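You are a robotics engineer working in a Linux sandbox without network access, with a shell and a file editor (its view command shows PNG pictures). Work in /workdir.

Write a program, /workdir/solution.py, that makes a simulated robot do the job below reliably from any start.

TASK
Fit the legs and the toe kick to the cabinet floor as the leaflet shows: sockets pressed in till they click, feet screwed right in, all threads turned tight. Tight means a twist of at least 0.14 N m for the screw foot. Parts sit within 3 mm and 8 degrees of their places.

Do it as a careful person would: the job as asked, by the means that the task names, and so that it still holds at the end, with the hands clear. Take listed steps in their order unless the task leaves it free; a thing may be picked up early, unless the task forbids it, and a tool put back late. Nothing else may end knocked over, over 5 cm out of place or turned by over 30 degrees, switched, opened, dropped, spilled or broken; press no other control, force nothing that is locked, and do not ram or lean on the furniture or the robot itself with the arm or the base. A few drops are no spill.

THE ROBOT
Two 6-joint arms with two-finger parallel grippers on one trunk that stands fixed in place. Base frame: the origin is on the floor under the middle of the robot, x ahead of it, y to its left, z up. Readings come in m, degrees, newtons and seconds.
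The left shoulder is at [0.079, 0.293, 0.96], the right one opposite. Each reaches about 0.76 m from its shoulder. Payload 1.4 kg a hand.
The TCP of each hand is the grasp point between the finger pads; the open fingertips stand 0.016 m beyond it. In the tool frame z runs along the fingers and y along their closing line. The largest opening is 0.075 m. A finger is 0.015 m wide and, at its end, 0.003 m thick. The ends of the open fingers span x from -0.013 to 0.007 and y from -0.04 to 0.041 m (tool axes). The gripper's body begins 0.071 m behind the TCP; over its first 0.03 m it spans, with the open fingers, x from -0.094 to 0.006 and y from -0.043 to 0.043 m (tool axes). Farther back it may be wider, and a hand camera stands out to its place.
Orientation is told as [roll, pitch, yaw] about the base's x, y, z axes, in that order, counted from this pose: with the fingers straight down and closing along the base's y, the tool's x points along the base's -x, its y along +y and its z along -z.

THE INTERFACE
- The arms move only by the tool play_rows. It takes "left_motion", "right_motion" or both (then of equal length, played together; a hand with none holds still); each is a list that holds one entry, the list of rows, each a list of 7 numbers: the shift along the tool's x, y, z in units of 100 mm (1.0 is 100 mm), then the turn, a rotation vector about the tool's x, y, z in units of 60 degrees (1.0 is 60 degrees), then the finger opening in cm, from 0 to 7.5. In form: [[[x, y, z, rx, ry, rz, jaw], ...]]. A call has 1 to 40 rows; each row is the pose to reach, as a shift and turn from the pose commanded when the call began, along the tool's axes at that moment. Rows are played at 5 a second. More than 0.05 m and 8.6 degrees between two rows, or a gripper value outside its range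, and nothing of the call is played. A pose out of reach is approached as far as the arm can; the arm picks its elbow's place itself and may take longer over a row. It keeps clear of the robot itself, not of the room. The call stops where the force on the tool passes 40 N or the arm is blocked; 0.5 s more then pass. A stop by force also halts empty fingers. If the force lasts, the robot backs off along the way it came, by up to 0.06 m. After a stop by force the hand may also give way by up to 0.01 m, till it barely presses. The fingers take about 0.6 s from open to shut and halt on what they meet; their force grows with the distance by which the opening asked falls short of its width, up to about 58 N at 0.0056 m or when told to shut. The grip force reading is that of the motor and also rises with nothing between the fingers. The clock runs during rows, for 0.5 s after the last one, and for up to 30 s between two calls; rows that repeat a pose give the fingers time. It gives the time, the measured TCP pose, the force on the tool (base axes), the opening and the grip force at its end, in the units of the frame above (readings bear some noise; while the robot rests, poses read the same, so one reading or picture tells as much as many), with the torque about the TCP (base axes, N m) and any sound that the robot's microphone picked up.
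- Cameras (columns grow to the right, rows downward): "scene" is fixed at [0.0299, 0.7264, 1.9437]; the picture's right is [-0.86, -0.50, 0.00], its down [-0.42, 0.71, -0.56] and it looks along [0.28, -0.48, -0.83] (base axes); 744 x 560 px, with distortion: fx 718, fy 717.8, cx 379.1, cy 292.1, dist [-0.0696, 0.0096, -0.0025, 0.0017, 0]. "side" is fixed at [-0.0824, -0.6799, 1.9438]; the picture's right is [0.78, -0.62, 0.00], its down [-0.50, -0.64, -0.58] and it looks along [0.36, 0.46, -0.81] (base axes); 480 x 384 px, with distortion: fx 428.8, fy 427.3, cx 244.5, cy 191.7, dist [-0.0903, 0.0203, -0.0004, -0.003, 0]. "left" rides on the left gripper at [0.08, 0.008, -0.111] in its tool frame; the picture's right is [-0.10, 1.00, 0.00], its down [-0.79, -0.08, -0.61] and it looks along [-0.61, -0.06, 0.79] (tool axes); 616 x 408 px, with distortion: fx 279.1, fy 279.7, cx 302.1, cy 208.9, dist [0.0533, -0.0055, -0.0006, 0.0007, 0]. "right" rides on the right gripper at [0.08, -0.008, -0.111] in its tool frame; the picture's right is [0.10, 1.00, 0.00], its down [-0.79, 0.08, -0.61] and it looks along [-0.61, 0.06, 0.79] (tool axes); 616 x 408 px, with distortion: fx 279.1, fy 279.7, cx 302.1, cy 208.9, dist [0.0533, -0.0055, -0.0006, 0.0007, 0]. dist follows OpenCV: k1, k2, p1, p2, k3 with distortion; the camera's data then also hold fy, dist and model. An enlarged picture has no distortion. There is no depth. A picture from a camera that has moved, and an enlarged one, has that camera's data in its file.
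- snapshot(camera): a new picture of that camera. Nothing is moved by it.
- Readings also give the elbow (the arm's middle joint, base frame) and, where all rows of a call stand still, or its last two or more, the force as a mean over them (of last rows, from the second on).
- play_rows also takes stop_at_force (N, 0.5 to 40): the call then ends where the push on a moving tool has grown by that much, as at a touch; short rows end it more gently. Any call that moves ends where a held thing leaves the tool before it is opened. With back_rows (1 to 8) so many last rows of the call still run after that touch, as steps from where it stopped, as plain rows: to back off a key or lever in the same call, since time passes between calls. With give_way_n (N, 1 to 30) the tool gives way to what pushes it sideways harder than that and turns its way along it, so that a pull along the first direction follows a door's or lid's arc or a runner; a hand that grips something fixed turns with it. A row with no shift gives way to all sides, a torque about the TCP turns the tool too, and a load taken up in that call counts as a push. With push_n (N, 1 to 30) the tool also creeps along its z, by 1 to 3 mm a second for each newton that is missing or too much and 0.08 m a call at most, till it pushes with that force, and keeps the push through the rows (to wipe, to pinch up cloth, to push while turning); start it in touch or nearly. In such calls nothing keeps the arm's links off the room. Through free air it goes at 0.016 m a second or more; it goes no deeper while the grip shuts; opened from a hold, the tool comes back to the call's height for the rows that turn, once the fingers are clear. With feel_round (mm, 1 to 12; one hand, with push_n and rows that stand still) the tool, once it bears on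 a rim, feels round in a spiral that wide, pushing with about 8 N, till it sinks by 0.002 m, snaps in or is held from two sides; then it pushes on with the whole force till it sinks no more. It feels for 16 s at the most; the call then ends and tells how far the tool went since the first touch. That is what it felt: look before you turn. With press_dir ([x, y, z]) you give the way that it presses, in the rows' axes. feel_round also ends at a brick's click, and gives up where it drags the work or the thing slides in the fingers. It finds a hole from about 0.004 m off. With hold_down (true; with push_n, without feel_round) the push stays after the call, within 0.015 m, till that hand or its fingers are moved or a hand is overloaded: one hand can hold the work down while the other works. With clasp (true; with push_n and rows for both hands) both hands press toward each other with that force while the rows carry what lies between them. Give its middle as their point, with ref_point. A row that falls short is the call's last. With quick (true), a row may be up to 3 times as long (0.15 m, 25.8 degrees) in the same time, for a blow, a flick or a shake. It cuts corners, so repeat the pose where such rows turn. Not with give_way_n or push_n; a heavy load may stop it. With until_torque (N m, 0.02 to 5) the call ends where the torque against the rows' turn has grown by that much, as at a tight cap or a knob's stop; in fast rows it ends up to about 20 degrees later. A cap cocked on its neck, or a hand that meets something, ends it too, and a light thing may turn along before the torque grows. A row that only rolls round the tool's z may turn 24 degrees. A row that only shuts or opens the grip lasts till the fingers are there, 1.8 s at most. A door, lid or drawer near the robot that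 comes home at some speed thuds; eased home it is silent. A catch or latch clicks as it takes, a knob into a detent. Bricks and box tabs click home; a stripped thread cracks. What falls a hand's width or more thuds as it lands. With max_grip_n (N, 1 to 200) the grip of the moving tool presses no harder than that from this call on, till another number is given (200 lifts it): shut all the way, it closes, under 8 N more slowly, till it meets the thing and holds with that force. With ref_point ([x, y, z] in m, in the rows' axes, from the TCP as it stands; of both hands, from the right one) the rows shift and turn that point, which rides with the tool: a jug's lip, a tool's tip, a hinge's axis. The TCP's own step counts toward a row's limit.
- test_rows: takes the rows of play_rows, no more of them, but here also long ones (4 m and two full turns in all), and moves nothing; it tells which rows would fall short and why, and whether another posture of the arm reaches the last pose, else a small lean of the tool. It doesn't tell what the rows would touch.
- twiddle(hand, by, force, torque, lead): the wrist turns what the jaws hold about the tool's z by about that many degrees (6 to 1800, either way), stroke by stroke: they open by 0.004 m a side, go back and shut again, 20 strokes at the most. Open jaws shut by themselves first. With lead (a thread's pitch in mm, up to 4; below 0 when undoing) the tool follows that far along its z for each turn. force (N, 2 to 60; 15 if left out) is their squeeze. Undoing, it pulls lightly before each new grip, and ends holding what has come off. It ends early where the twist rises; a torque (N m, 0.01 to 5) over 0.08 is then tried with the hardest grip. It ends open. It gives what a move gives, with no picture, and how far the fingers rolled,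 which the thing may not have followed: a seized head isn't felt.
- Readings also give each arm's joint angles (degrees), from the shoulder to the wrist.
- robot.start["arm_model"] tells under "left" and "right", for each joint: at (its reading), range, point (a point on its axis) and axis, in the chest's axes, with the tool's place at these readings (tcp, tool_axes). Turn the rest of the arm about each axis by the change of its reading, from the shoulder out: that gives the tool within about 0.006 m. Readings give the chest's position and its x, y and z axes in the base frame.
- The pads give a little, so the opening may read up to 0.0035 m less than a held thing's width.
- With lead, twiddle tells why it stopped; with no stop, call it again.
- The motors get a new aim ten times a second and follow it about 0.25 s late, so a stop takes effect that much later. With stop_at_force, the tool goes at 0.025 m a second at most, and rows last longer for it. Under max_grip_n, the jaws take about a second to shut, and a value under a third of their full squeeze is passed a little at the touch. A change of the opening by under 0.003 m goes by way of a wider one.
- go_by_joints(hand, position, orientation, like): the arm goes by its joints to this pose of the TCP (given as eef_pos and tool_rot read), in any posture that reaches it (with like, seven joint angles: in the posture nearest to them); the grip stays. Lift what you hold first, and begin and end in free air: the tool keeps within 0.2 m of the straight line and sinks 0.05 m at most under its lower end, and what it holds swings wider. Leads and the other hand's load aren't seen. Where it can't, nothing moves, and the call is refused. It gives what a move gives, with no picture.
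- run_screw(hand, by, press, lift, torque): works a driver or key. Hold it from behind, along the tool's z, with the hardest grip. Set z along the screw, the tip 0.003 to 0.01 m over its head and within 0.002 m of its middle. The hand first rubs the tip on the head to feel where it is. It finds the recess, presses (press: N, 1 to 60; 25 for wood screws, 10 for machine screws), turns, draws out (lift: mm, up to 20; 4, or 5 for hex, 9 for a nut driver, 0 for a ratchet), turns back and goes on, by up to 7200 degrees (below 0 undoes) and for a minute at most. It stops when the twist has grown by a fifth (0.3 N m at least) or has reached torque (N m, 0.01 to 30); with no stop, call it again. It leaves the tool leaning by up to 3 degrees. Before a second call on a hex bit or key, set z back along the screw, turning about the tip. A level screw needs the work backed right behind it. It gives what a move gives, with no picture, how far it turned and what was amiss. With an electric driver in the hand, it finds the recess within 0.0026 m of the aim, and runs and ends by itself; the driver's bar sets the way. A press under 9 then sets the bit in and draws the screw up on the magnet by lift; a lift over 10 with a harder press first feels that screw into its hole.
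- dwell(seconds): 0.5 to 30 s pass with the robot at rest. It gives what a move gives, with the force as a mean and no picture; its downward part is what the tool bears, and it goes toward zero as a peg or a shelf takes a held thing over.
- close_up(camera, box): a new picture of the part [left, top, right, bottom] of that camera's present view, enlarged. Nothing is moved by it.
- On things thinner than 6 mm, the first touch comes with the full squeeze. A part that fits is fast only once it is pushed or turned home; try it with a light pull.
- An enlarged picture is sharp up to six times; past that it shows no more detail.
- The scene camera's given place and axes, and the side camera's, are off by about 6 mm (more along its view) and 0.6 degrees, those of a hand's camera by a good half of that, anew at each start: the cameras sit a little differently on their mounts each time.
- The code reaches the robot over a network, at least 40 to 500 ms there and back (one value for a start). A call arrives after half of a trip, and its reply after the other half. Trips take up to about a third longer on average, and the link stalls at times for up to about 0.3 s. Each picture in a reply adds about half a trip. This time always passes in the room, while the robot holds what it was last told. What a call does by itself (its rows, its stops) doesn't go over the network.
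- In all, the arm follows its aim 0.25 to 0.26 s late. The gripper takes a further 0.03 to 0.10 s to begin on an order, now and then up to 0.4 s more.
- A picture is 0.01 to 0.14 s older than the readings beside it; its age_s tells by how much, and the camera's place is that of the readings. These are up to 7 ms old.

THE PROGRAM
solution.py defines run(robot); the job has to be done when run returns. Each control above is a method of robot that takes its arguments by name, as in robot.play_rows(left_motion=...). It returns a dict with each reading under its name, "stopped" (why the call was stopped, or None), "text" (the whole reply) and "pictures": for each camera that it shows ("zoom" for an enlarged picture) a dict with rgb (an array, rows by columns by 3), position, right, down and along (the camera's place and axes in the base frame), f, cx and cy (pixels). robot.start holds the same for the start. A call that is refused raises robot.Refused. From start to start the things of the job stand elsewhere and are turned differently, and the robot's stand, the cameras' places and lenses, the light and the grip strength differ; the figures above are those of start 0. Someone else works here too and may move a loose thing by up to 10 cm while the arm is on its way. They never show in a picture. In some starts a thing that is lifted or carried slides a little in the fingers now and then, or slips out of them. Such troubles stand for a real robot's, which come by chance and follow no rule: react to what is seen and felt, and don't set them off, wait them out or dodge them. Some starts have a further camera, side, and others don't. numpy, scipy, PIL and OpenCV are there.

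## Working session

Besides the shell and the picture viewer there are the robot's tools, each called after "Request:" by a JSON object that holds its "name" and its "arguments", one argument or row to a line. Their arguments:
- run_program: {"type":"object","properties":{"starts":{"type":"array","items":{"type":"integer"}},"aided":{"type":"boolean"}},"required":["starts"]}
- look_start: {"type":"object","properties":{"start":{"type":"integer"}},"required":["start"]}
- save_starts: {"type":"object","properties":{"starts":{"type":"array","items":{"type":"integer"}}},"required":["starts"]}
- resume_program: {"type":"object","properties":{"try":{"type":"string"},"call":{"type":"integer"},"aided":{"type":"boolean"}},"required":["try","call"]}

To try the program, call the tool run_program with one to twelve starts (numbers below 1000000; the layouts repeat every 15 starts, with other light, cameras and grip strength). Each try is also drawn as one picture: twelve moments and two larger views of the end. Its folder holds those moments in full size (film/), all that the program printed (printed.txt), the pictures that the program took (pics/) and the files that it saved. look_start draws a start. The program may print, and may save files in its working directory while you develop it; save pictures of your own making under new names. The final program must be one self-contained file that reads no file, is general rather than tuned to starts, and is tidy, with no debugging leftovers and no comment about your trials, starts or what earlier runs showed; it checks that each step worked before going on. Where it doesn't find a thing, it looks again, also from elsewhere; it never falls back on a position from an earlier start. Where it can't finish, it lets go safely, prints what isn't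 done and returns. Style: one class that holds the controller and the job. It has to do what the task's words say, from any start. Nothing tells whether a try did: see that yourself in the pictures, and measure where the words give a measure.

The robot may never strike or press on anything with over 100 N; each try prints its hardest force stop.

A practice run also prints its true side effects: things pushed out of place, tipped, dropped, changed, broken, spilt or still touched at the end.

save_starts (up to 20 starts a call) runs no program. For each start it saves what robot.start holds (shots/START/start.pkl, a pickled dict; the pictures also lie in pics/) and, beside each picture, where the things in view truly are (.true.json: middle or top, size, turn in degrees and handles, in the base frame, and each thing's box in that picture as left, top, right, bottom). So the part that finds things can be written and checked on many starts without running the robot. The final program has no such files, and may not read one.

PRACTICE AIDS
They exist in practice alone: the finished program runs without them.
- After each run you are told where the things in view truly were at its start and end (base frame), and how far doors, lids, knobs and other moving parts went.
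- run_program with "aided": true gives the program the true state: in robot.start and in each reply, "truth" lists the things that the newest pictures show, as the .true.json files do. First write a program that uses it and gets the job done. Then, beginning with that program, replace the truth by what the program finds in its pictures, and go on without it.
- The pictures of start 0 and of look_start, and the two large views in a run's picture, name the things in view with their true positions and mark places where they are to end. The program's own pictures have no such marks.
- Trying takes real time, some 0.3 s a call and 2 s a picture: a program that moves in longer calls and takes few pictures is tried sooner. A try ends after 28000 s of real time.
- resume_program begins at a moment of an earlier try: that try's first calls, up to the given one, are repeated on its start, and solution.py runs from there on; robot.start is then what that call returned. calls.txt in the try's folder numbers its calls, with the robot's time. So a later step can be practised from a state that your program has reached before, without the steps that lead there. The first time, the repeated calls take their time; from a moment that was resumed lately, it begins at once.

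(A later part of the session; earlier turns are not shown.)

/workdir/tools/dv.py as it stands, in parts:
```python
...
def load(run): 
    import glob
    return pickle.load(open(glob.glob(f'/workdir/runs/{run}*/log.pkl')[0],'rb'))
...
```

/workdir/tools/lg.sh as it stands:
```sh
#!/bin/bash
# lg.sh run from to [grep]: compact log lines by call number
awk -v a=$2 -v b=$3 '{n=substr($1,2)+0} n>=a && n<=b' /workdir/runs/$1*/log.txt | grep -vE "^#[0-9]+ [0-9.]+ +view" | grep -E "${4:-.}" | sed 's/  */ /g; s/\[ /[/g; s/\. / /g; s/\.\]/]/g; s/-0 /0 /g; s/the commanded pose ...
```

```bash
cd /workdir; cat > /tmp/t.py <<'E'
import re,sys,ast
for n in sys.argv[1:]:
    print('==',n); last=''
    for l in open(f'runs/016_start{n}/log.txt'):
        if 'FOLD' in l: break
        m=re.search(r' T \[([^\]]*)\]',l)
        if m: last=(l.split()[3],m.group(1).split()[-1], re.search(r' e \[([^\]]*)\]',l).group(1).split()[-1], re.search(r'\] ([\d.]+) q|gap [\d.]+ ([\d.]+)',l).group(2))
        if 'TRUE' in l:
            tag=l.split()[3]; T=ast.literal_eval(l[l.index('['):])
            print('  ',l.split()[0],tag,last,[(t[0][-4:],t[1][2],t[2],t[3]) for t in T])
        if 'HEIGHT' in l or 'TROUBLE' in l or '!!' in l and 'snap' not in l: print('  ',l.strip()[:200])
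E
python3 /tmp/t.py 4 8 9 10 1 5 | awk '/open/ && !/-0?\.[0-9]+$/ {print; next} {print}' | grep -v "open.*0\.8[67][0-9], " | cut -c1-170
```

```text
== 4
   #116 see ('travel<screw', '0.02', '0.15', '0.0') [('tube', 0.81, 180.0, 0), ('cket', 0.767, 180.0, 0), ('foot', 0.872, -138.0, 0)]
   #117 168.0 HEIGHT 109.53 [  78.29 -118.86]
   #124 open ('set_gap<open_hand', '0.02', '0.07', '0.0') [('tube', 0.81, 179.0, 0), ('cket', 0.767, 180.0, 0), ('foot', 0.87, 88.0, 0)]
   #160 open ('set_gap<open_hand', '0.03', '0.1', '0.1') [('tube', 0.81, 178.0, 0), ('cket', 0.767, 180.0, 0), ('foot', 0.859, 2.0, 0)]
   #166 open ('set_gap<open_hand', '0.03', '0.51', '0.2') [('tube', 0.81, 179.0, 0), ('cket', 0.767, 180.0, 0), ('foot', 0.857, -129.0, 0)]
   #169 see ('screw<next_step', '-0.04', '-0.11', '0.1') [('tube', 0.81, 179.0, 0), ('cket', 0.767, 180.0, 0), ('foot', 0.857, -129.0, 0)]
   #170 252.5 HEIGHT 93.79 [  77.96 -119.55]
   #175 step ('tighten<screw', '0.22', '1.15', '55.7') [('tube', 0.811, 177.0, 0), ('cket', 0.767, 180.0, 0), ('foot', 0.857, -132.0, 0)]
   #177 step ('tighten<screw', '0.26', '1.51', '56.1') [('tube', 0.811, 177.0, 0), ('cket', 0.767, 180.0, 0), ('foot', 0.857, -136.0, 0)]
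   #179 step ('tighten<screw', '0.28', '1.59', '55.5') [('tube', 0.811, 177.0, 0), ('cket', 0.767, 180.0, 0), ('foot', 0.857, -139.0, 0)]
   #181 step ('tighten<screw', '0.45', '2.58', '56.2') [('tube', 0.811, 176.0, 0), ('cket', 0.767, 180.0, 0), ('foot', 0.857, -142.0, 0)]
   #183 step ('tighten<screw', '0.88', '4.56', '56.3') [('tube', 0.81, 174.0, 0), ('cket', 0.767, 180.0, 0), ('foot', 0.857, -144.0, 0)]
   #186 open ('set_gap<open_hand', '0.08', '0.62', '0.0') [('tube', 0.811, -180.0, 0), ('cket', 0.768, 180.0, 0), ('foot', 0.857, -138.0, 0)]
   #189 see ('screw<next_step', '0.01', '0.07', '0.0') [('tube', 0.811, -180.0, 0), ('cket', 0.768, 180.0, 0), ('foot', 0.857, -138.0, 0)]
   #190 267.3 HEIGHT 94.19 [  77.6  -118.88]
== 8
   #144 see ('travel<screw', '0.01', '0.24', '0.1') [('tube', 0.81, 0.0, 0), ('foot', 0.872, 98.0, 0), ('cket', 0.767, -90.0, 0)]
   #145 218.6 HEIGHT 108.88 [ 77.25 119.92]
   #152 open ('set_gap<open_hand', '-0.01', '0.1', '0.2') [('tube', 0.81, -1.0, 0), ('foot', 0.87, -80.0, 0), ('cket', 0.767, -90.0, 0)]
   #176 open ('set_gap<open_hand', '-0.02', '0.18', '0.2') [('tube', 0.81, -2.0, 0), ('foot', 0.86, -75.0, 0), ('cket', 0.767, -90.0, 0)]
   #182 open ('set_gap<open_hand', '0.05', '0.62', '0.1') [('tube', 0.81, -2.0, 0), ('foot', 0.857, 108.0, 0), ('cket', 0.767, -90.0, 0)]
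   #185 see ('screw<next_step', '-0.01', '-0.04', '0.1') [('tube', 0.81, -2.0, 0), ('foot', 0.857, 108.0, 0), ('cket', 0.767, -90.0, 0)]
   #186 292.8 HEIGHT 93.57 [ 77.34 120.87]
   #191 step ('tighten<screw', '0.21', '1.24', '52.3') [('tube', 0.811, -3.0, 0), ('foot', 0.858, 106.0, 0), ('cket', 0.767, -90.0, 0)]
   #193 step ('tighten<screw', '0.25', '1.53', '51.7') [('tube', 0.811, -3.0, 0), ('foot', 0.858, 102.0, 0), ('cket', 0.767, -90.0, 0)]
   #195 step ('tighten<screw', '0.25', '1.72', '52.3') [('tube', 0.811, -4.0, 0), ('foot', 0.858, 98.0, 0), ('cket', 0.767, -90.0, 0)]
   #197 step ('tighten<screw', '0.31', '1.77', '52.2') [('tube', 0.811, -4.0, 0), ('foot', 0.858, 95.0, 0), ('cket', 0.767, -90.0, 0)]
   #199 step ('tighten<screw', '0.65', '3.93', '51.8') [('tube', 0.811, -5.0, 0), ('foot', 0.858, 93.0, 0), ('cket', 0.767, -90.0, 0)]
   #202 open ('set_gap<open_hand', '0.02', '1.79', '0.0') [('tube', 0.81, -1.0, 0), ('foot', 0.857, 97.0, 0), ('cket', 0.767, -90.0, 0)]
   #205 see ('screw<next_step', '-0.02', '0.07', '0.1') [('tube', 0.81, -1.0, 0), ('foot', 0.857, 97.0, 0), ('cket', 0.767, -90.0, 0)]
   #206 308.7 HEIGHT 93.44 [ 76.74 119.51]
== 9
   #56 106.4 TROUBLE in next_step RuntimeError("the socket isn't where it was seen") ['next_step:2070', 'next_step:1977', 'advance:1596', 'fetch:1488', 'look_closely:1475
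   #128 229.0 TROUBLE in next_step RuntimeError("the foot isn't seen on its leg") ['next_step:2070', 'next_step:1977', 'advance:1597', 'deliver:1621', 'leave_on_leg:1707'
   #141 see ('travel<screw', '0.07', '0.33', '0.1') [('tube', 0.811, 0.0, 0), ('cket', 0.768, -90.0, 0), ('foot', 0.872, -136.0, 0)]
   #142 248.8 HEIGHT 110.41 [  78.77 -119.39]
   #149 open ('set_gap<open_hand', '0.05', '0.12', '0.2') [('tube', 0.811, -1.0, 0), ('cket', 0.768, -90.0, 0), ('foot', 0.87, 45.0, 0)]
   #173 open ('set_gap<open_hand', '0.', '0.17', '0.0') [('tube', 0.811, -1.0, 0), ('cket', 0.768, -90.0, 0), ('foot', 0.86, 50.0, 0)]
   #179 open ('set_gap<open_hand', '0.02', '0.47', '0.0') [('tube', 0.811, 0.0, 0), ('cket', 0.768, -90.0, 0), ('foot', 0.857, -126.0, 0)]
   #182 see ('screw<next_step', '-0.04', '-0.24', '0.0') [('tube', 0.811, 0.0, 0), ('cket', 0.768, -90.0, 0), ('foot', 0.857, -126.0, 0)]
   #183 330.7 HEIGHT 95.25 [  78.8  -118.71]
   #188 step ('tighten<screw', '0.26', '0.88', '55.0') [('tube', 0.811, -3.0, 0), ('cket', 0.768, -90.0, 0), ('foot', 0.857, -128.0, 0)]
   #190 step ('tighten<screw', '0.22', '1.52', '54.8') [('tube', 0.811, -3.0, 0), ('cket', 0.768, -90.0, 0), ('foot', 0.857, -132.0, 0)]
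   #192 step ('tighten<screw', '0.27', '1.75', '55.4') [('tube', 0.811, -3.0, 1), ('cket', 0.768, -90.0, 0), ('foot', 0.857, -135.0, 1)]
   #194 step ('tighten<screw', '0.29', '2.17', '54.8') [('tube', 0.811, -3.0, 1), ('cket', 0.768, -90.0, 0), ('foot', 0.857, -139.0, 1)]
   #196 step ('tighten<screw', '0.65', '3.88', '54.7') [('tube', 0.811, -5.0, 1), ('cket', 0.768, -90.0, 0), ('foot', 0.857, -141.0, 1)]
   #199 open ('set_gap<open_hand', '0.08', '0.7', '0.1') [('tube', 0.811, -1.0, 0), ('cket', 0.768, -90.0, 0), ('foot', 0.857, -136.0, 0)]
   #202 see ('screw<next_step', '0.', '0.25', '0.2') [('tube', 0.811, -1.0, 0), ('cket', 0.768, -90.0, 0), ('foot', 0.857, -136.0, 0)]
   #203 350.6 HEIGHT 94.86 [  78.06 -119.6 ]
== 10
   #113 see ('travel<screw', '-0.02', '-0.09', '0.0') [('tube', 0.81, 90.0, 0), ('foot', 0.872, 0.0, 0), ('cket', 0.767, 0.0, 0)]
   #114 195.8 HEIGHT 108.80 [ 76.49 119.75]
   #121 open ('set_gap<open_hand', '-0.01', '-0.03', '0.1') [('tube', 0.81, 88.0, 0), ('foot', 0.87, -179.0, 0), ('cket', 0.767, 0.0, 0)]
   #145 open ('set_gap<open_hand', '-0.04', '0.01', '0.0') [('tube', 0.81, 88.0, 0), ('foot', 0.86, -173.0, 0), ('cket', 0.767, 0.0, 0)]
   #151 open ('set_gap<open_hand', '0.03', '0.36', '0.0') [('tube', 0.81, 89.0, 0), ('foot', 0.857, 11.0, 0), ('cket', 0.767, 0.0, 0)]
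   #154 see ('screw<next_step', '0.', '0.06', '0.1') [('tube', 0.81, 89.0, 0), ('foot', 0.857, 11.0, 0), ('cket', 0.767, 0.0, 0)]
   #155 275.8 HEIGHT 94.38 [ 76.   120.06]
   #160 step ('tighten<screw', '0.17', '1.3', '57.5') [('tube', 0.811, 87.0, 0), ('foot', 0.857, 8.0, 0), ('cket', 0.767, 0.0, 0)]
   #162 step ('tighten<screw', '0.26', '1.59', '57.9') [('tube', 0.811, 87.0, 1), ('foot', 0.857, 5.0, 1), ('cket', 0.767, 0.0, 0)]
   #164 step ('tighten<screw', '0.24', '1.85', '57.8') [('tube', 0.811, 87.0, 1), ('foot', 0.857, 1.0, 1), ('cket', 0.767, 0.0, 0)]
   #166 step ('tighten<screw', '0.29', '1.67', '57.7') [('tube', 0.811, 87.0, 1), ('foot', 0.857, -3.0, 1), ('cket', 0.767, 0.0, 0)]
   #168 step ('tighten<screw', '0.53', '3.22', '57.7') [('tube', 0.811, 85.0, 1), ('foot', 0.857, -5.0, 1), ('cket', 0.767, 0.0, 0)]
   #170 step ('tighten<screw', '0.93', '5.78', '57.8') [('tube', 0.811, 84.0, 1), ('foot', 0.857, -6.0, 1), ('cket', 0.768, 0.0, 0)]
   #173 open ('set_gap<open_hand', '0.06', '0.68', '0.0') [('tube', 0.811, 89.0, 0), ('foot', 0.857, -2.0, 0), ('cket', 0.768, 0.0, 0)]
   #176 see ('screw<next_step', '0.', '0.06', '0.1') [('tube', 0.811, 89.0, 0), ('foot', 0.857, -2.0, 0), ('cket', 0.768, 0.0, 0)]
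   #177 295.9 HEIGHT 94.10 [ 75.84 119.06]
== 1
   #120 see ('travel<screw', '-0.03', '0.1', '0.1') [('tube', 0.811, -180.0, 0), ('foot', 0.872, 75.0, 0), ('cket', 0.768, -90.0, 0)]
   #121 220.4 HEIGHT 111.99 [ 80.2  117.49]
   #128 open ('set_gap<open_hand', '-0.01', '0.08', '0.1') [('tube', 0.811, 180.0, 0), ('foot', 0.87, -105.0, 0), ('cket', 0.768, -90.0, 0)]
   #152 open ('set_gap<open_hand', '0.01', '-0.05', '0.0') [('tube', 0.811, 180.0, 0), ('foot', 0.86, -103.0, 0), ('cket', 0.768, -90.0, 0)]
   #158 open ('set_gap<open_hand', '0.04', '0.47', '0.1') [('tube', 0.811, 180.0, 0), ('foot', 0.857, 80.0, 0), ('cket', 0.768, -90.0, 0)]
   #161 see ('screw<next_step', '-0.02', '0.03', '0.0') [('tube', 0.811, 180.0, 0), ('foot', 0.857, 80.0, 0), ('cket', 0.768, -90.0, 0)]
   #162 300.2 HEIGHT 96.61 [ 80.72 116.07]
   #167 step ('tighten<screw', '0.12', '0.87', '60.2') [('tube', 0.811, 177.0, 0), ('foot', 0.857, 78.0, 0), ('cket', 0.768, -90.0, 0)]
   #169 step ('tighten<screw', '0.25', '2.', '60.6') [('tube', 0.811, 177.0, 0), ('foot', 0.857, 75.0, 0), ('cket', 0.768, -90.0, 0)]
   #171 step ('tighten<screw', '0.34', '2.3', '60.0') [('tube', 0.811, 176.0, 1), ('foot', 0.857, 71.0, 1), ('cket', 0.768, -90.0, 0)]
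   #173 step ('tighten<screw', '0.74', '4.49', '59.7') [('tube', 0.811, 175.0, 1), ('foot', 0.857, 70.0, 1), ('cket', 0.768, -90.0, 0)]
   #176 open ('set_gap<open_hand', '0.05', '0.75', '0.1') [('tube', 0.811, 178.0, 0), ('foot', 0.857, 73.0, 0), ('cket', 0.768, -90.0, 0)]
   #179 see ('screw<next_step', '-0.02', '0.01', '0.1') [('tube', 0.811, 178.0, 0), ('foot', 0.857, 73.0, 0), ('cket', 0.768, -90.0, 0)]
   #180 317.9 HEIGHT 97.32 [ 81.25 116.61]
== 5
   #113 see ('travel<screw', '-0.03', '-0.29', '0.0') [('tube', 0.811, 90.0, 0), ('cket', 0.768, 0.0, 0), ('foot', 0.872, -80.0, 0)]
   #114 174.4 HEIGHT 109.31 [  75.85 -119.3 ]
   #121 open ('set_gap<open_hand', '0.', '-0.12', '0.0') [('tube', 0.811, 88.0, 0), ('cket', 0.768, 0.0, 0), ('foot', 0.87, 102.0, 0)]
   #145 open ('set_gap<open_hand', '-0.01', '-0.03', '0.0') [('tube', 0.811, 89.0, 0), ('cket', 0.768, 0.0, 0), ('foot', 0.86, 107.0, 0)]
   #151 open ('set_gap<open_hand', '0.02', '0.47', '0.0') [('tube', 0.811, 90.0, 0), ('cket', 0.768, 0.0, 0), ('foot', 0.857, -68.0, 0)]
   #154 see ('screw<next_step', '0.02', '-0.26', '0.0') [('tube', 0.811, 90.0, 0), ('cket', 0.768, 0.0, 0), ('foot', 0.857, -68.0, 0)]
   #155 248.4 HEIGHT 94.83 [  76.77 -119.41]
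   #160 step ('tighten<screw', '0.15', '0.72', '57.3') [('tube', 0.811, 87.0, 0), ('cket', 0.768, 0.0, 0), ('foot', 0.858, -71.0, 0)]
   #162 step ('tighten<screw', '0.22', '1.45', '57.8') [('tube', 0.811, 87.0, 0), ('cket', 0.768, 0.0, 0), ('foot', 0.858, -74.0, 0)]
   #164 step ('tighten<screw', '0.31', '1.8', '57.8') [('tube', 0.811, 87.0, 0), ('cket', 0.768, 0.0, 0), ('foot', 0.858, -77.0, 0)]
   #166 step ('tighten<screw', '0.28', '1.85', '58.0') [('tube', 0.811, 87.0, 0), ('cket', 0.768, 0.0, 0), ('foot', 0.858, -81.0, 0)]
   #168 step ('tighten<screw', '0.49', '2.82', '57.5') [('tube', 0.811, 86.0, 0), ('cket', 0.768, 0.0, 0), ('foot', 0.858, -84.0, 0)]
   #170 step ('tighten<screw', '0.75', '4.9', '57.9') [('tube', 0.811, 84.0, 0), ('cket', 0.768, 0.0, 0), ('foot', 0.858, -86.0, 0)]
   #173 open ('set_gap<open_hand', '0.08', '0.92', '0.1') [('tube', 0.811, 90.0, 0), ('cket', 0.768, 0.0, 0), ('foot', 0.857, -79.0, 0)]
   #176 see ('screw<next_step', '0.04', '0.15', '0.0') [('tube', 0.811, 90.0, 0), ('cket', 0.768, 0.0, 0), ('foot', 0.857, -79.0, 0)]
   #177 265.6 HEIGHT 94.40 [  76.85 -119.57]
```

```bash
cd /workdir; a=$(grep "STEP leg" runs/016_start2/log.txt | sed -n 4p | sed 's/^#\([0-9]*\).*/\1/'); W=230 tools/lg.sh 016_start2 $a 999 | sed "s/TRUE \([a-z]*\) .*'w foot', /TRUE \1 foot /" | head -100 | cut -c1-200 | tail -75
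```

```text
#137 208.8 r set_gap<open_hand 1 tcp [86.8 126.2 149.6] off [5.8 3.6 -0.9 0.2 -1.1 0.5] F [3.5 1.8 0 ] T [0.05 -0.09 0.05] gap 74.6 0.1
#138 208.8 TRUE open foot [0.481, 0.0, 0.866], -2.0, 3)]
#139 212.5 r swing<spin_foot 15 tcp [87.6 124.2 147.7] off [10.3 5.2 3.4 1.4 -2.3 -0.7] F [-9.6 -6.1 -3.2] T [0.16 -0.23 -0.04] gap 74.6 0.0
#140 214.7 r set_gap<grip_foot 1 tcp [87.3 124 146.4] off [9.9 5 2.1 1.3 -2.1 -0.6] F [-6.4 -5.9 0.1] T [0.29 -0.34 0.1 ] gap 53.0 9.6
#141 218.3 r swing<spin_foot 15 tcp [74.4 121 144.5] off [1.1 -2.8 3.7 -0.8 -0.6 1 ] F [-6.7 -6.4 0.3] T [0 -0.1 -0.01] gap 52.9 8.3
#142 219.1 r open_hand<open_hand 1 tcp [75.6 120.7 145.5] off [0.7 0.6 0.7 -0.2 -0.4 0.4] F [-8.4 -7.2 0.1] T [0.14 -0.04 0.01] gap 52.5 13.8
#143 220.1 r set_gap<open_hand 1 tcp [76.3 121.3 145.2] off [1.4 1.2 0.4 0 -0.5 0.1] F [1.4 0.6 0.1] T [0.02 0.02 -0.01] gap 75.0 0.1
#144 220.1 TRUE open foot [0.475, -0.002, 0.863], 179.0, 2)]
#145 223.8 r swing<spin_foot 15 tcp [86.2 122 145.8] off [8.9 3 4 1 -1.8 -0.6] F [-0.5 0.4 -0.1] T [0.1 -0.14 -0.02] gap 75.0 0.2
#146 226.2 r set_gap<grip_foot 1 tcp [83.6 121.2 143.5] off [6.3 2.2 1.7 0.6 -1.3 -0.5] F [0.9 1.3 0.7] T [0.08 -0.07 0.02] gap 52.9 9.4
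#147 229.8 r swing<spin_foot 15 tcp [75 125 141.2] off [1.7 1.2 2.9 0 -0.4 0.1] F [5.9 4.9 1.3] T [-0.05 0.06 -0.01] gap 52.9 9.4
#148 230.8 r open_hand<open_hand 1 tcp [76.5 126 142.3] off [1 1.8 1 0.1 -0.5 0.4] F [2.4 1.1 -0.3] T [0.14 -0.06 -0.02] gap 52.7 8.4
#149 231.8 r set_gap<open_hand 1 tcp [75.1 124.8 140.5] off [-0.4 0.7 -0.9 -0.1 0 0.3] F [-0.2 -0.2 0 ] T [0.04 0.01 0.04] gap 74.6 0.1
#150 231.8 TRUE open foot [0.476, -0.002, 0.861], -1.0, 2)]
#151 235.5 r swing<spin_foot 15 tcp [82.8 120 144.1] off [5.4 1.1 4.8 0.5 -1.3 -0.6] F [-0.2 -0.7 0.4] T [-0.01 -0.04 0.02] gap 74.6 0.0
#152 237.9 r set_gap<grip_foot 1 tcp [81.9 120.8 140.9] off [4.6 1.8 1.6 0.5 -0.8 -0.3] F [-3.1 -1.9 -0.6] T [0.09 -0.19 0.1 ] gap 52.5 13.8
#153 241.5 r swing<spin_foot 15 tcp [74.9 125.6 138.8] off [1.5 1.8 3 0.1 -0.6 0.9] F [-1.3 -2.7 0 ] T [0.06 0 0.18] gap 52.5 13.3
#154 242.3 r open_hand<open_hand 1 tcp [75.8 125.8 139.8] off [0.5 1.1 0.8 0 -0.3 0.4] F [4 1.5 0.3] T [0 0.07 0.03] gap 52.5 13.9
#155 243.3 r set_gap<open_hand 1 tcp [75.3 125.8 139.6] off [0 1 0.6 0 -0.2 0.4] F [-2.3 -1.4 -0.9] T [0.03 0.01 0.06] gap 74.6 0.0
#156 243.3 TRUE open foot [0.475, -0.002, 0.858], -178.0, 1)]
#157 247.1 r swing<spin_foot 15 tcp [79.1 116.2 139.5] off [1.8 -2.8 2.7 -0.4 -0.4 -0.6] F [-6.5 -5.2 -2.2] T [0.02 -0.07 -0.05] gap 74.6 0.1
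#158 249.5 r set_gap<grip_foot 1 tcp [79.8 118.1 139.1] off [2.5 -0.8 2.3 0 -0.4 -0.2] F [-3 -2.3 0.2] T [0.02 -0.07 -0.01] gap 52.9 13.4
#159 253.1 r swing<spin_foot 15 tcp [87 110.8 138 ] off [-1 0.5 -0.2 -0.1 0.1 0.1] F [-4.5 -4.7 -2.8] T [0.07 0 0.02] gap 28.4 0.6 !! stopped in row 15 (right hand): the held thing left the tool;  {}
#159 253.1 TROUBLE in next_step RuntimeError('the right arm was stopped: stopped in row 15 (right hand): the held thing left the tool; ') ['next_step:2070', 'next_step:1975', 'screw:1752', 'spin_foot:
#160 254.3 r let_go<work 1 tcp [88.6 110.4 140.2] off [0.7 0 2 0.1 -0.4 -0.1] F [-5.2 -5.7 -0.7] T [0.02 -0.01 0.02] gap 10.9 0.6
#161 255.3 r set_gap<let_go 1 tcp [87.3 111.1 140.3] off [-0.6 0.7 2.1 0.5 0 -0.2] F [-0.7 -1.3 0.3] T [-0.06 0.01 -0.01] gap 28.7 0.1
#162 256.7 r let_go<work 4 tcp [98.1 119.4 185.7] off [15.5 11.9 7.7 4.1 -4.4 0 ] F [-8.6 -6.9 -4.4] T [0.17 -0.42 -0.04] gap 28.7 0.0
#163 257.5 l renew_order<survey 0 tcp [-235.9 598.5 250.4] off [-0.6 -0.8 0.1 0 0.1 0 ] F [-0.7 -0.4 0.1] T [0.03 -0.03 0 ] gap 75.0 0.0
#164 261.7 r travel<park 18 tcp [-225.2 -347.7 242.3] off [0.2 0.8 -3.9 1.3 0.8 0.6] F [-1.4 0.6 -1.4] T [-0.05 -0.04 -0.01] gap 28.7 0.1
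#165 262.5 r renew_order<survey 0 tcp [-225.7 -348 245 ] off [-0.3 0.4 -1.2 0.5 0.2 0.2] F [1.1 -0.5 1.2] T [0.05 0.04 -0.04] gap 28.7 0.0
#173 262.5 SURVEY [('holder', 25, 308, 12, 0), ('toe kick', 219, -19, 50, 0), ('holder', 26, -312, 12, 0), ('tube', 282, 283, 55, 0), ('tube', 252, 206, 54, 0), ('tube', 129, 468, 55, 0), ('clip', 210
#173 262.5 STEP leg real 501 cpu 36
#174 273.2 r travel<screw 21 tcp [105.4 143.8 182 ] off [33.4 24.1 6.5 6.5 -8.2 0.1] F [-14.7 -11.1 -7.6] T [0.6 -0.74 -0.01] gap 75.0 0.1
#175 273.2 TRUE see foot [0.47, 0.003, 0.858], 165.0, 3)]
#176 273.2 fit19 see_foot<see_foot FOOT v[50] moved [-0.8 4.1 1.2 -0.7 0 0 ] at [75.1 127 97.2 -0.7 0 0 ] score 0.21 n 184
#176 273.2 fit20 see_foot<see_foot FOOT v[50] moved [3.1 1.2 0.9 -0.9 0.9 0 ] at [79 124 104.4 -0.9 0.9 0 ] score 0.28 n 186
#176 273.2 fit21 see_foot<see_foot FOOT v[50] moved [1.5 3.3 -3.2 -1 1.3 0 ] at [77.3 126.1 107.8 -1 1.3 0 ] score 0.28 n 186
#176 273.2 TROUBLE in next_step RuntimeError("the foot isn't seen on its tube") ['next_step:2070', 'next_step:1975', 'screw:1741', 'see_foot:2110', 'see_foot:1768']
#177 274.3 l renew_order<survey 0 tcp [-238.7 596.8 250.6] off [-0.6 -0.7 0.3 0.1 0 0 ] F [-0.8 -0.4 -0.2] T [0 0.05 0 ] gap 75.0 0.0 !! stopped (right hand): the force on the tool passed its limit at
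#178 278.8 r travel<park 19 tcp [-203.3 -336.7 167.6] off [23 13.5 -78.6 3.4 -5.3 0 ] F [1.1 -1.9 2.1] T [0.04 0.06 0.04] gap 75.0 0.2
#179 279.9 r renew_order<survey 0 tcp [-222.8 -354 248.8] off [3.4 -3.8 2.5 -0.9 -0.6 0.2] F [2.2 -0.6 -0.6] T [-0.09 -0.07 -0.04] gap 75.0 0.0
#187 279.9 SURVEY [('holder', 25, 308, 12, 0), ('toe kick', 219, -19, 50, 0), ('holder', 26, -312, 12, 0), ('tube', 282, 283, 55, 0), ('tube', 252, 206, 54, 0), ('tube', 129, 468, 55, 0), ('clip', 210
#187 279.9 STEP leg real 536 cpu 42
#188 290.3 r travel<screw 19 tcp [95.8 132.8 186.2] off [24.1 16.7 9.9 4.8 -6.2 0 ] F [-7.8 -5.7 -3.7] T [0.39 -0.45 -0.03] gap 75.0 0.1
#189 290.3 TRUE see foot [0.475, -0.003, 0.859], 165.0, 2)]
#190 290.3 fit22 see_foot<see_foot FOOT v[59] moved [2.8 2.8 2.4 -0.3 0 0 ] at [77 120.9 98.4 -0.3 0 0 ] score 0.26 n 184
#190 290.3 fit23 see_foot<see_foot FOOT v[59] moved [2.5 3.5 1.6 -0.5 1.1 0 ] at [76.7 121.5 105.1 -0.5 1.1 0 ] score 0.29 n 184
#190 290.3 fit24 see_foot<see_foot FOOT v[59] moved [2.8 1.5 2.4 0 0.5 0 ] at [77 119.5 113.4 0 0.5 0 ] score 0.32 n 184
#190 290.3 TROUBLE in next_step RuntimeError("the foot isn't seen on its tube") ['next_step:2070', 'next_step:1975', 'screw:1741', 'see_foot:2110', 'see_foot:1768']
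#191 291.5 l renew_order<survey 0 tcp [-238.5 596.8 250.5] off [-0.5 -0.7 0.2 0.1 0 0 ] F [-0.6 -1 -0.6] T [-0.02 0.04 -0.01] gap 75.0 0.0
#192 295.9 r travel<park 19 tcp [-224.4 -352.5 251.6] off [1.9 -2.3 5.4 -0.6 -0.2 0.5] F [0.7 -1.7 2.6] T [0.06 0 0.03] gap 75.0 0.0
#193 296.7 r renew_order<survey 0 tcp [-224.3 -352.6 251 ] off [1.9 -2.4 4.8 -0.6 -0.2 0.4] F [0 -1.6 1.8] T [0.01 -0.02 0.03] gap 75.0 0.0
#201 296.7 SURVEY [('holder', 25, 308, 12, 0), ('toe kick', 219, -19, 50, 0), ('holder', 26, -312, 12, 0), ('tube', 282, 283, 55, 0), ('tube', 252, 206, 54, 0), ('tube', 129, 468, 55, 0), ('clip', 210
#201 296.7 STEP leg real 570 cpu 47
#202 306.7 r travel<screw 19 tcp [90 124.2 189 ] off [16.5 11.4 12.7 3.8 -4.8 -0.4] F [-9.5 -6.8 -2.8] T [0.28 -0.36 -0.03] gap 75.0 0.1
#203 306.7 TRUE see foot [0.477, -0.006, 0.859], 165.0, 4)]
#204 306.7 fit25 see_foot<see_foot FOOT v[68] moved [2.3 2 2 0 0.5 0 ] at [78.3 116.7 98 0 0.5 0 ] score 0.38 n 184
#204 306.7 fit26 see_foot<see_foot FOOT v[68] moved [2.8 2.3 2.3 -0.8 0.1 0 ] at [78.8 117 105.8 -0.8 0.1 0 ] score 0.36 n 186
#204 306.7 fit27 see_foot<see_foot FOOT v[68] moved [3 2.8 -2.2 -0.4 0.3 0 ] at [79 117.4 108.8 -0.4 0.3 0 ] score 0.36 n 186
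#204 306.7 TROUBLE in next_step RuntimeError("the foot isn't seen on its tube") ['next_step:2070', 'next_step:1975', 'screw:1741', 'see_foot:2110', 'see_foot:1768']
#205 311.6 r travel<park 19 tcp [-224.5 -352.8 252.1] off [1.8 -2.6 5.9 -0.8 -0.2 0.5] F [1.8 -1.8 2.6] T [0.02 0 0.02] gap 75.0 0.1
#206 314.4 r travel<run 11 tcp [127.7 -489.6 219.7] off [-1 -0.5 5.5 0 -0.5 -0.3] F [-1.8 1.3 -1.2] T [0 -0.05 0.02] gap 75.0 0.2
#207 316.4 r run<<module> 7 tcp [197.4 -537.5 143.3] off [-0.4 -0.9 3.4 -0.1 -0.2 -0.1] F [-3.3 2.6 -0.2] T [0.01 -0.04 -0.02] gap 75.0 0.0
#207 316.4 FOLD 30
#208 318.0 r move<run 5 tcp [196.4 -536.4 94.6] off [-1.5 0.1 -0.3 0.2 0 0 ] F [4 -2.1 0.8] T [0.04 0.05 -0.02] gap 75.0 0.0
#209 319.6 r move<run 5 tcp [199.2 -538.3 144.5] off [1.4 -1.8 4.6 -0.3 -0.7 0 ] F [-1.7 0.8 -0.3] T [-0.02 0.05 -0.01] gap 75.0 0.0
#210 321.0 r move<run 4 tcp [197.7 -537.7 99.4] off [-0.1 -1.2 4.5 0 -0.1 -0.1] F [1.9 -1.5 0.3] T [-0.04 -0.01 0.01] gap 75.0 0.1
#211 322.4 r move<run 4 tcp [198.3 -537.6 140.6] off [0.5 -1.1 0.7 -0.2 -0.4 -0.1] F [-1.4 1.2 -0.8] T [-0.03 0 0 ] gap 75.0 0.0
#212 323.4 r run<<module> 2 tcp [201.7 -540 140.8] off [-1.4 0.1 -0.2 0.1 0 0 ] F [-8.3 5.8 -2.9] T [-0.02 -0.09 0 ] gap 75.0 0.0
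#212 323.4 FOLD 24
#213 325.0 r move<run 5 tcp [200.6 -539.2 88.2] off [-2.5 0.9 -7.7 0.7 0.8 0 ] F [2.9 -2.8 -0.3] T [0.02 0.03 0.02] gap 75.0 0.1
#214 326.6 r move<run 5 tcp [203.2 -541.2 146 ] off [0.2 -1.1 5 -0.3 -0.7 -0.1] F [-10 7 -1.7] T [-0.03 -0.06 -0.02] gap 75.0 0.0
#215 328.2 r move<run 4 tcp [200.8 -539.4 91.5] off [-2.3 0.7 -4.5 0.5 0.5 0 ] F [10.4 -7.3 -1 ] T [0.08 0.04 -0.02] gap 75.0 0.0
#216 329.6 r move<run 4 tcp [201.3 -539.7 139.5] off [-1.7 0.4 -1.4 0.1 -0.1 0 ] F [-3.4 2.4 -0.7] T [-0.05 -0.03 -0.04] gap 75.0 0.1
#217 330.6 r run<<module> 2 tcp [204.8 -542.1 141.5] off [-1.8 0.5 -0.1 0.1 -0.1 0 ] F [-8.5 6.8 -1.7] T [-0.09 -0.09 0 ] gap 75.0 0.1
```

```bash
cd /workdir; Q=' ' W=330 tools/lg.sh 016_start2 105 204 'screw|swing|CALIB|GRASP' | grep -v "fit[0-9]\|TROUB" | sed 's/ F \[.*gap/ gap/' | head -40; grep CALIB runs/016_start*/log.txt | cut -c1-220; python3 - <<'E'
import pickle,numpy as np
s=pickle.load(open('/workdir/runs/016_start2/start.pkl','rb')); print(s['arm_model']['right']['range'])
E
```

```text
#117 173.2 r travel<screw 4 tcp [65.9 117.3 173.9] off [-1.7 -1.2 -2.4 0.2 0.2 0.4] gap 75.0 0.1 q [37 56 34 74 -1 1] e [0.02 1.58 -3.54 2.01 0.37 0.4 ]
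#120 175.0 r screw 4 tcp [71.2 119.7 150.2] off [-1.8 0.3 -1.6 -0.8 1.1 -0.2] gap 75.0 0.1 q [37 60 32 73 -1 2] e [-0.01 -0.81 0.9 -0.81 0.31 0 ]
#121 177.5 r swing<spin_foot 9 tcp [101.7 137.7 158.3] off [24.3 18.8 6.6 4.6 -5.5 -1.1] gap 75.0 0.3 q [38 59 32 76 -11 -86] e [0 -0.3 1.17 6.43 0.34 -0.95]
#123 183.5 r swing<spin_foot 15 tcp [86.8 124.6 152.1] off [13.5 0.8 3.8 -0.1 -3.6 1.6] gap 53.0 11.2 q [36 58 36 77 11 88] e [0.25 0.63 -0.72 3.31 -1.77 2 ]
#127 189.2 r swing<spin_foot 15 tcp [95.5 127.4 151.1] off [18.2 8.4 1.8 2.2 -3.8 -0.6] gap 75.0 0.1 q [38 59 34 77 -10 -87] e [0.23 -0.09 -0.13 4.6 -0.36 -0.12]
#129 195.6 r swing<spin_foot 15 tcp [81.3 123.2 147.7] off [7.9 -0.6 1.9 -0.3 -1.9 1 ] gap 52.4 14.1 q [36 58 36 78 11 88] e [0.25 0.28 -0.47 1.82 -1.06 1.38]
#133 201.2 r swing<spin_foot 15 tcp [89.1 124.3 146.6] off [11.8 5.4 -0.2 1.5 -2.3 -0.6] gap 74.8 0.2 q [38 58 36 77 -11 -87] e [0.15 0.02 -0.61 3.4 -0.03 -0.15]
#135 207.0 r swing<spin_foot 15 tcp [80.5 123.4 150.3] off [7.1 -0.4 7 -0.2 -2.2 0.9] gap 52.4 13.3 q [36 57 37 78 11 89] e [0.17 0.65 -0.01 1.04 -1.1 1.12]
#139 212.5 r swing<spin_foot 15 tcp [87.6 124.2 147.7] off [10.3 5.2 3.4 1.4 -2.3 -0.7] gap 74.6 0.0 q [38 58 36 77 -10 -87] e [0.05 0.19 -0.09 2.67 -0.08 -0.43]
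#141 218.3 r swing<spin_foot 15 tcp [74.4 121 144.5] off [1.1 -2.8 3.7 -0.8 -0.6 1 ] gap 52.9 8.3 q [36 57 38 78 10 89] e [0.12 0.56 -0.59 0.04 -0.69 1.21]
#145 223.8 r swing<spin_foot 15 tcp [86.2 122 145.8] off [8.9 3 4 1 -1.8 -0.6] gap 75.0 0.2 q [38 58 37 77 -11 -87] e [0.17 0.1 0.15 1.79 -0.02 -0.18]
#147 229.8 r swing<spin_foot 15 tcp [75 125 141.2] off [1.7 1.2 2.9 0 -0.4 0.1] gap 52.9 9.4 q [36 58 38 78 9 90] e [0.06 -0.16 0.54 -0.23 0.1 0.19]
#151 235.5 r swing<spin_foot 15 tcp [82.8 120 144.1] off [5.4 1.1 4.8 0.5 -1.3 -0.6] gap 74.6 0.0 q [38 57 38 77 -10 -87] e [0.07 0.48 -0.27 1.05 -0.11 -0.23]
#153 241.5 r swing<spin_foot 15 tcp [74.9 125.6 138.8] off [1.5 1.8 3 0.1 -0.6 0.9] gap 52.5 13.3 q [36 57 40 76 9 89] e [-0.02 0.35 -0.39 0.6 0.08 0.88]
#157 247.1 r swing<spin_foot 15 tcp [79.1 116.2 139.5] off [1.8 -2.8 2.7 -0.4 -0.4 -0.6] gap 74.6 0.1 q [38 57 40 77 -10 -87] e [0.09 0.59 -0.97 0.37 -0.28 -0.25]
#159 253.1 r swing<spin_foot 15 tcp [87 110.8 138 ] off [-1 0.5 -0.2 -0.1 0.1 0.1] gap 28.4 0.6 q [35 57 41 74 13 86] e [0 0 0 0 0 0] !! stopped in row 15 (right hand): the held thing left the tool;  {}
#174 273.2 r travel<screw 21 tcp [105.4 143.8 182 ] off [33.4 24.1 6.5 6.5 -8.2 0.1] gap 75.0 0.1 q [37 62 22 70 -1 2] e [0.09 4.84 -9.01 14.72 0.14 0 ]
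#188 290.3 r travel<screw 19 tcp [95.8 132.8 186.2] off [24.1 16.7 9.9 4.8 -6.2 0 ] gap 75.0 0.1 q [37 60 24 72 -1 4] e [0.08 1.51 -1.09 7.51 0.08 -0.04]
#202 306.7 r travel<screw 19 tcp [90 124.2 189 ] off [16.5 11.4 12.7 3.8 -4.8 -0.4] gap 75.0 0.1 q [36 59 26 73 -1 4] e [0.06 2.13 -1.36 5.49 0.09 -0.38]
runs/016_start1/log.txt:#24 32.6 CALIB left 7 zeros [-0.09 -0.3  -0.1   2.51 -1.61 -1.79] stand [12.1  0.9 -5.1  0.2 -0.1 -0.4] mount [ 0.8 -0.4  3.4  0.   0.1  0. ]
runs/016_start1/log.txt:#39 59.2 CALIB right 7 zeros [ 0.05 -0.02  0.05  1.88  1.03  0.45] stand [ 9.   1.1 -2.1 -0.1 -0.1  0.2] mount [-0.9 -0.4  2.6  0.   0.   0.1]
runs/016_start10/log.txt:#24 32.2 CALIB left 7 zeros [ 0.15  0.06 -0.12 -1.55  1.82  0.55] stand [-0.1 -4.5 -1.4  0.7 -0.3  0.6] mount [-1.2  1.  -1.8 -0.1  0.2  0.2]
runs/016_start10/log.txt:#39 58.4 CALIB right 7 zeros [ 0.1   0.28  0.4  -1.19  0.65 -0.14] stand [ 6.9 -5.   0.4 -0.5 -0.6  0.4] mount [ 1.7 -0.5 -5.8  0.1  0.1  0. ]
runs/016_start12/log.txt:#27 32.2 CALIB left 7 zeros [-0.09  0.22 -0.24  3.51 -0.9  -1.35] stand [12.7  1.8 -4.7  0.4 -0.5 -0.4] mount [-1.2 -3.   0.7 -0.2 -0.   0. ]
runs/016_start12/log.txt:#42 57.7 CALIB right 6 zeros [-0.21 -0.22  0.63  0.84 -3.7   0.24] stand [ 2.  -3.6 -0.5 -0.5 -0.3 -0.9] mount [ 1.6  1.7 -1.6 -0.5  0.4  0.2]
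runs/016_start2/log.txt:#24 29.1 CALIB left 7 zeros [-0.03 -0.07 -0.41  2.67 -0.63  0.86] stand [16.  10.6 -6.4  0.8 -0.6 -0.1] mount [ 0.1  0.7  8.9 -0.2 -0.   0. ]
runs/016_start2/log.txt:#39 52.8 CALIB right 7 zeros [ 0.06  0.25  0.39  5.45 -0.3  -3.13] stand [29.4 12.2 -6.7 -0.7 -0.9  0.2] mount [ 1.8  0.7 -3.  -0.1  0.7  0.3]
runs/016_start4/log.txt:#24 27.6 CALIB left 7 zeros [ 0.04  0.14  0.43 -1.01 -0.11 -1.21] stand [-8.8  0.9 -0.   0.6 -0.6  0.2] mount [-2.4  1.6 -1.2  0.2 -0.3 -0.1]
runs/016_start4/log.txt:#39 50.7 CALIB right 7 zeros [ 0.02 -0.02  0.15  1.2   0.32 -1.22] stand [ 0.5  3.9 -0.1 -0.6 -0.2  0.1] mount [ 0.7 -2.1 -3.5 -0.   0.1  0. ]
runs/016_start5/log.txt:#27 30.0 CALIB left 7 zeros [-0.02  0.09  0.52 -0.57 -0.4  -2.27] stand [-3.1  9.  -0.7  0.7 -0.7 -0.1] mount [ 1.8  0.  -2.9 -0.1  0.1 -0. ]
runs/016_start5/log.txt:#42 54.8 CALIB right 6 zeros [-0.01  0.25  0.65 -0.21 -0.89 -3.24] stand [ 1.5  7.9  0.8 -0.5 -0.5 -0.1] mount [-0.9  1.  -2.1 -0.  -0.1 -0.1]
runs/016_start8/log.txt:#24 27.8 CALIB left 6 zeros [ 0.03 -0.07  0.49 -0.75 -0.72  0.65] stand [-6.8 11.8  1.5  0.3 -0.2  0.1] mount [-2.8  0.  -1.5 -0.3 -0.   0.1]
runs/016_start8/log.txt:#39 50.8 CALIB right 7 zeros [ 0.14 -0.03  0.14  0.04  1.17  0.62] stand [-1.4 14.2 -1.4 -0.7 -0.6  0.6] mount [ 2.1  3.3  7.9 -0.3  0.3  0.1]
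runs/016_start9/log.txt:#27 35.3 CALIB left 7 zeros [-0.05 -0.02  0.7   1.22 -0.18  0.93] stand [13.2 -1.9 -2.4  0.7 -0.7 -0.2] mount [ 1.3 -1.7 -3.2 -0.5  0.2  0.1]
runs/016_start9/log.txt:#42 62.5 CALIB right 6 zeros [-0.12  0.21 -0.29 -2.16 -1.43  0.59] stand [-7.5 -3.  -2.  -0.9 -0.7 -0.5] mount [-1.3  2.   1.6 -0.1  0.2  0.2]
[[-148.0, 173.0], [-88.0, 118.0], [0.0, 0.0], [2.0, 175.0], [-88.0, 88.0], [2.0, 178.0], [-118.0, 118.0]]
```

```bash
cd /workdir; for n in 4 12 8 9 10 1 5 2; do echo == $n; awk '/FOLD/{f=1} f' runs/016_start$n/log.txt | python3 -c "
import sys,re,numpy as np
cur=None;o={}
for l in sys.stdin:
    if 'FOLD' in l: cur=l.split()[-1]; o[cur]=[]
    m=re.search(r' F \[([^\]]*)\]',l)
    if m and 'move' in l: o[cur].append(round(np.linalg.norm([float(x) for x in m.group(1).split()]))); o[cur]+=['!!']*('!!' in l)
print(o)"; done
```

```text
== 4
{'30': [1, 11, 1, 2], '24': [10, 1, 1, 7], '19': [2, 2, 5, 2], '15': [2, 11, 4, 3], '12': [3, 3, 3, 10], '9': [3, 1, 1, 3]}
== 12
{'30': [5, 1, 7, 1], '24': [3, 1, 4, 7], '19': [5, 11, 4, 12], '15': [1, 4, 6, 6], '12': [7, 8, 7, 8], '9': [10, 8, 10, 7]}
== 8
{'30': [1, 1, 1, 1], '24': [1, 2, 1, 3], '19': [0, 9, 2, 5], '15': [2, 2, 3, 8], '12': [2, 2, 2, 2], '9': [3, 2, 12, 2]}
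== 9
{'30': [2, 1, 1, 1], '24': [10, 2, 2, 3], '19': [11, 3, 4, 5], '15': [1, 6, 10, 2], '12': [10, 5, 13, 6], '9': [9, 5, 5, 6]}
== 10
{'30': [1, 1, 7, 2], '24': [1, 3, 2, 11], '19': [1, 1, 1, 8], '15': [3, 9, 3, 1], '12': [3, 1, 2, 2], '9': [0, 2, 1, 1]}
== 1
{'30': [1, 0, 3, 3], '24': [1, 4, 1, 1], '19': [2, 6, 14, 13], '15': [0, 5, 4, 5], '12': [4, 5, 4, 11], '9': [6, 6, 2, 7]}
== 5
{'30': [1, 12, 1, 14], '24': [1, 12, 1, 2], '19': [11, 3, 1, 2], '15': [4, 2, 13, 3], '12': [3, 3, 5, 5], '9': [3, 0, 4, 2]}
== 2
{'30': [5, 2, 2, 2], '24': [4, 12, 13, 4], '19': [10, 12, 6, 9], '15': [14, 13, 11, 4], '12': [12, 11, 14, 11]}
```

```bash
cd /workdir; cat > /tmp/t.py <<'E'
import re,sys,glob,numpy as np
for fn in sorted(glob.glob('runs/016_*/log.txt')):
    Z={}; R={'l':[], 'r':[]}
    for l in open(fn):
        m=re.search(r'CALIB (\w)\w+ \d+ zeros \[([^\]]*)\] stand \[([^\]]*)\]',l)
        if m: Z[m.group(1)]=(float(m.group(2).split()[3]),float(m.group(3).split()[0]))
        m=re.search(r'^#(\d+) \S+ +([lr]) (\S+).* q \[([^\]]*)\] e \[([^\]]*)\]',l)
        if m: R[m.group(2)].append((int(m.group(1)),m.group(3),np.array(m.group(4).split(),float),np.array(m.group(5).split(),float)))
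    for h in 'lr':
        top=sorted(R[h],key=lambda r:-(r[2][3]+r[3][3]))[:6]
        print(fn[9:16],h,Z.get(h),[(r[0],int(r[2][3]),float(r[3][3]),int(r[2][2]),int(r[2][5])) for r in top])
E
python3 /tmp/t.py; grep -n "^12[01] \|^174 " runs/016_start2/calls.txt | cut -c1-600; ls runs/016_start2 runs/016_start2/film
```

```text
start1/ l (2.51, 12.1) [(178, 85, 3.07, 14, -2), (119, 82, 6.04, 20, -1), (160, 84, 3.98, 15, -2), (182, 87, 0.45, 14, -2), (181, 85, 2.37, 16, -2), (122, 84, 1.14, 27, -1)]
start1/ r (1.88, 9.0) [(26, 73, -0.13, 78, 0), (42, 70, 0.14, 112, 0), (41, 70, 0.11, 112, 0), (118, 70, -0.02, 111, 0), (3, 70, -0.17, 112, 0), (4, 70, -0.17, 112, 0)]
start10 l (-1.55, -0.1) [(112, 82, -0.35, 53, 0), (175, 81, 0.03, 53, 0), (153, 81, -0.42, 53, 0), (11, 77, 0.29, 68, 0), (13, 74, 0.5, 70, 66), (21, 74, 0.13, 69, -65)]
start10 r (-1.19, 6.9) [(26, 73, -0.38, 80, 0), (41, 70, 0.22, 112, 0), (3, 70, 0.2, 112, 0), (42, 70, 0.11, 112, 0), (4, 70, 0.1, 112, 0), (111, 70, -0.15, 112, 0)]
start12 l (3.51, 12.7) [(16, 81, 0.41, 44, 64), (14, 80, 0.16, 60, 0), (24, 79, -0.11, 47, -64), (26, 71, -0.0, 42, -10), (43, 70, -0.05, 112, 0), (28, 70, -0.08, 112, 0)]
start12 r (0.84, 2.0) [(29, 80, 0.74, 58, 0), (31, 79, -0.29, 52, 65), (39, 78, 0.66, 52, -65), (224, 71, 0.2, 44, 69), (216, 71, -0.03, 43, -69), (225, 71, -0.06, 43, 69)]
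start2/ l (2.67, 16.0) [(11, 82, -0.02, 56, 0), (13, 80, -0.26, 52, 62), (21, 78, 0.79, 51, -68), (23, 75, -0.37, 37, -13), (25, 71, -0.63, 111, 0), (2, 70, 0.2, 112, 0)]
start2/ r (5.45, 29.4) [(174, 70, 14.72, 22, 2), (162, 77, 7.37, 34, 86), (122, 77, 5.65, 33, -87), (121, 76, 6.43, 32, -86), (128, 77, 4.69, 34, -88), (127, 77, 4.6, 34, -87)]
start4/ l (-1.01, -8.8) [(21, 82, -0.45, 48, -62), (13, 81, 0.06, 50, 66), (11, 80, 0.31, 60, 0), (23, 79, -0.34, 34, -9), (40, 70, -0.23, 112, 0), (2, 70, -0.25, 112, 0)]
start4/ r (1.2, 0.5) [(28, 81, 0.42, 46, 66), (26, 80, 0.67, 58, 0), (36, 80, 0.54, 48, -65), (122, 75, -0.29, 36, 72), (121, 74, 0.7, 37, 72), (123, 74, 0.67, 38, 72)]
start5/ l (-0.57, -3.1) [(14, 81, 0.99, 58, 0), (16, 81, -0.11, 50, 67), (24, 80, 0.58, 51, -63), (26, 73, -0.02, 46, -8), (92, 70, 0.42, 112, 0), (1, 70, -0.0, 112, 0)]
start5/ r (-0.21, 1.5) [(153, 80, 0.55, 52, 2), (112, 80, 0.32, 51, 2), (175, 80, 0.32, 52, 2), (110, 75, 0.14, 59, 3), (29, 73, 0.17, 79, 0), (115, 73, 0.04, 59, 2)]
start8/ l (-0.75, -6.8) [(143, 88, -0.2, 21, 0), (204, 89, -1.46, 18, 0), (184, 89, -1.7, 16, 0), (146, 78, -0.31, 40, 0), (11, 76, 0.37, 70, 0), (148, 76, 0.0, 54, -87)]
start8/ r (0.04, -1.4) [(26, 80, 0.77, 58, 0), (36, 80, 0.27, 51, -67), (28, 80, 0.16, 54, 62), (38, 77, -0.61, 38, -12), (142, 70, 0.28, 112, 1), (3, 70, 0.19, 112, 0)]
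start9/ l (1.22, 13.2) [(24, 82, 0.19, 44, -67), (14, 81, 0.44, 58, 0), (16, 80, 0.04, 48, 63), (26, 74, -0.1, 40, -12), (28, 71, -0.8, 111, 0), (1, 70, -0.21, 112, -1)]
start9/ r (-2.16, -7.5) [(127, 84, 3.76, 17, -2), (119, 82, 2.81, 35, -2), (201, 82, 0.65, 33, -1), (151, 82, 0.11, 46, -89), (145, 82, 0.01, 45, -89), (144, 82, -0.03, 45, -89)]
120:120 175.0 s play_rows
121:121 177.5 s play_rows
174:174 273.2 s play_rows
runs/016_start2:
calls.txt
film
film.png
fits.pkl
log.txt
pics
printed.txt
solution.py
start.pkl
states.pkl
views.pkl

runs/016_start2/film:
00_0s.png
01_19s.png
02_45s.png
03_89s.png
04_115s.png
05_149s.png
06_184s.png
07_209s.png
08_232s.png
09_273s.png
10_307s.png
11_353s.png
```

```bash
cd /workdir; python3 - <<'E'
import cv2,numpy as np
ims=[cv2.imread(f'runs/016_start2/film/{n}.png') for n in ('06_184s','09_273s')]
print(ims[0].shape); cv2.imwrite('/tmp/a.png',np.hstack(ims))
E
```

```text
(400, 640, 3)
```

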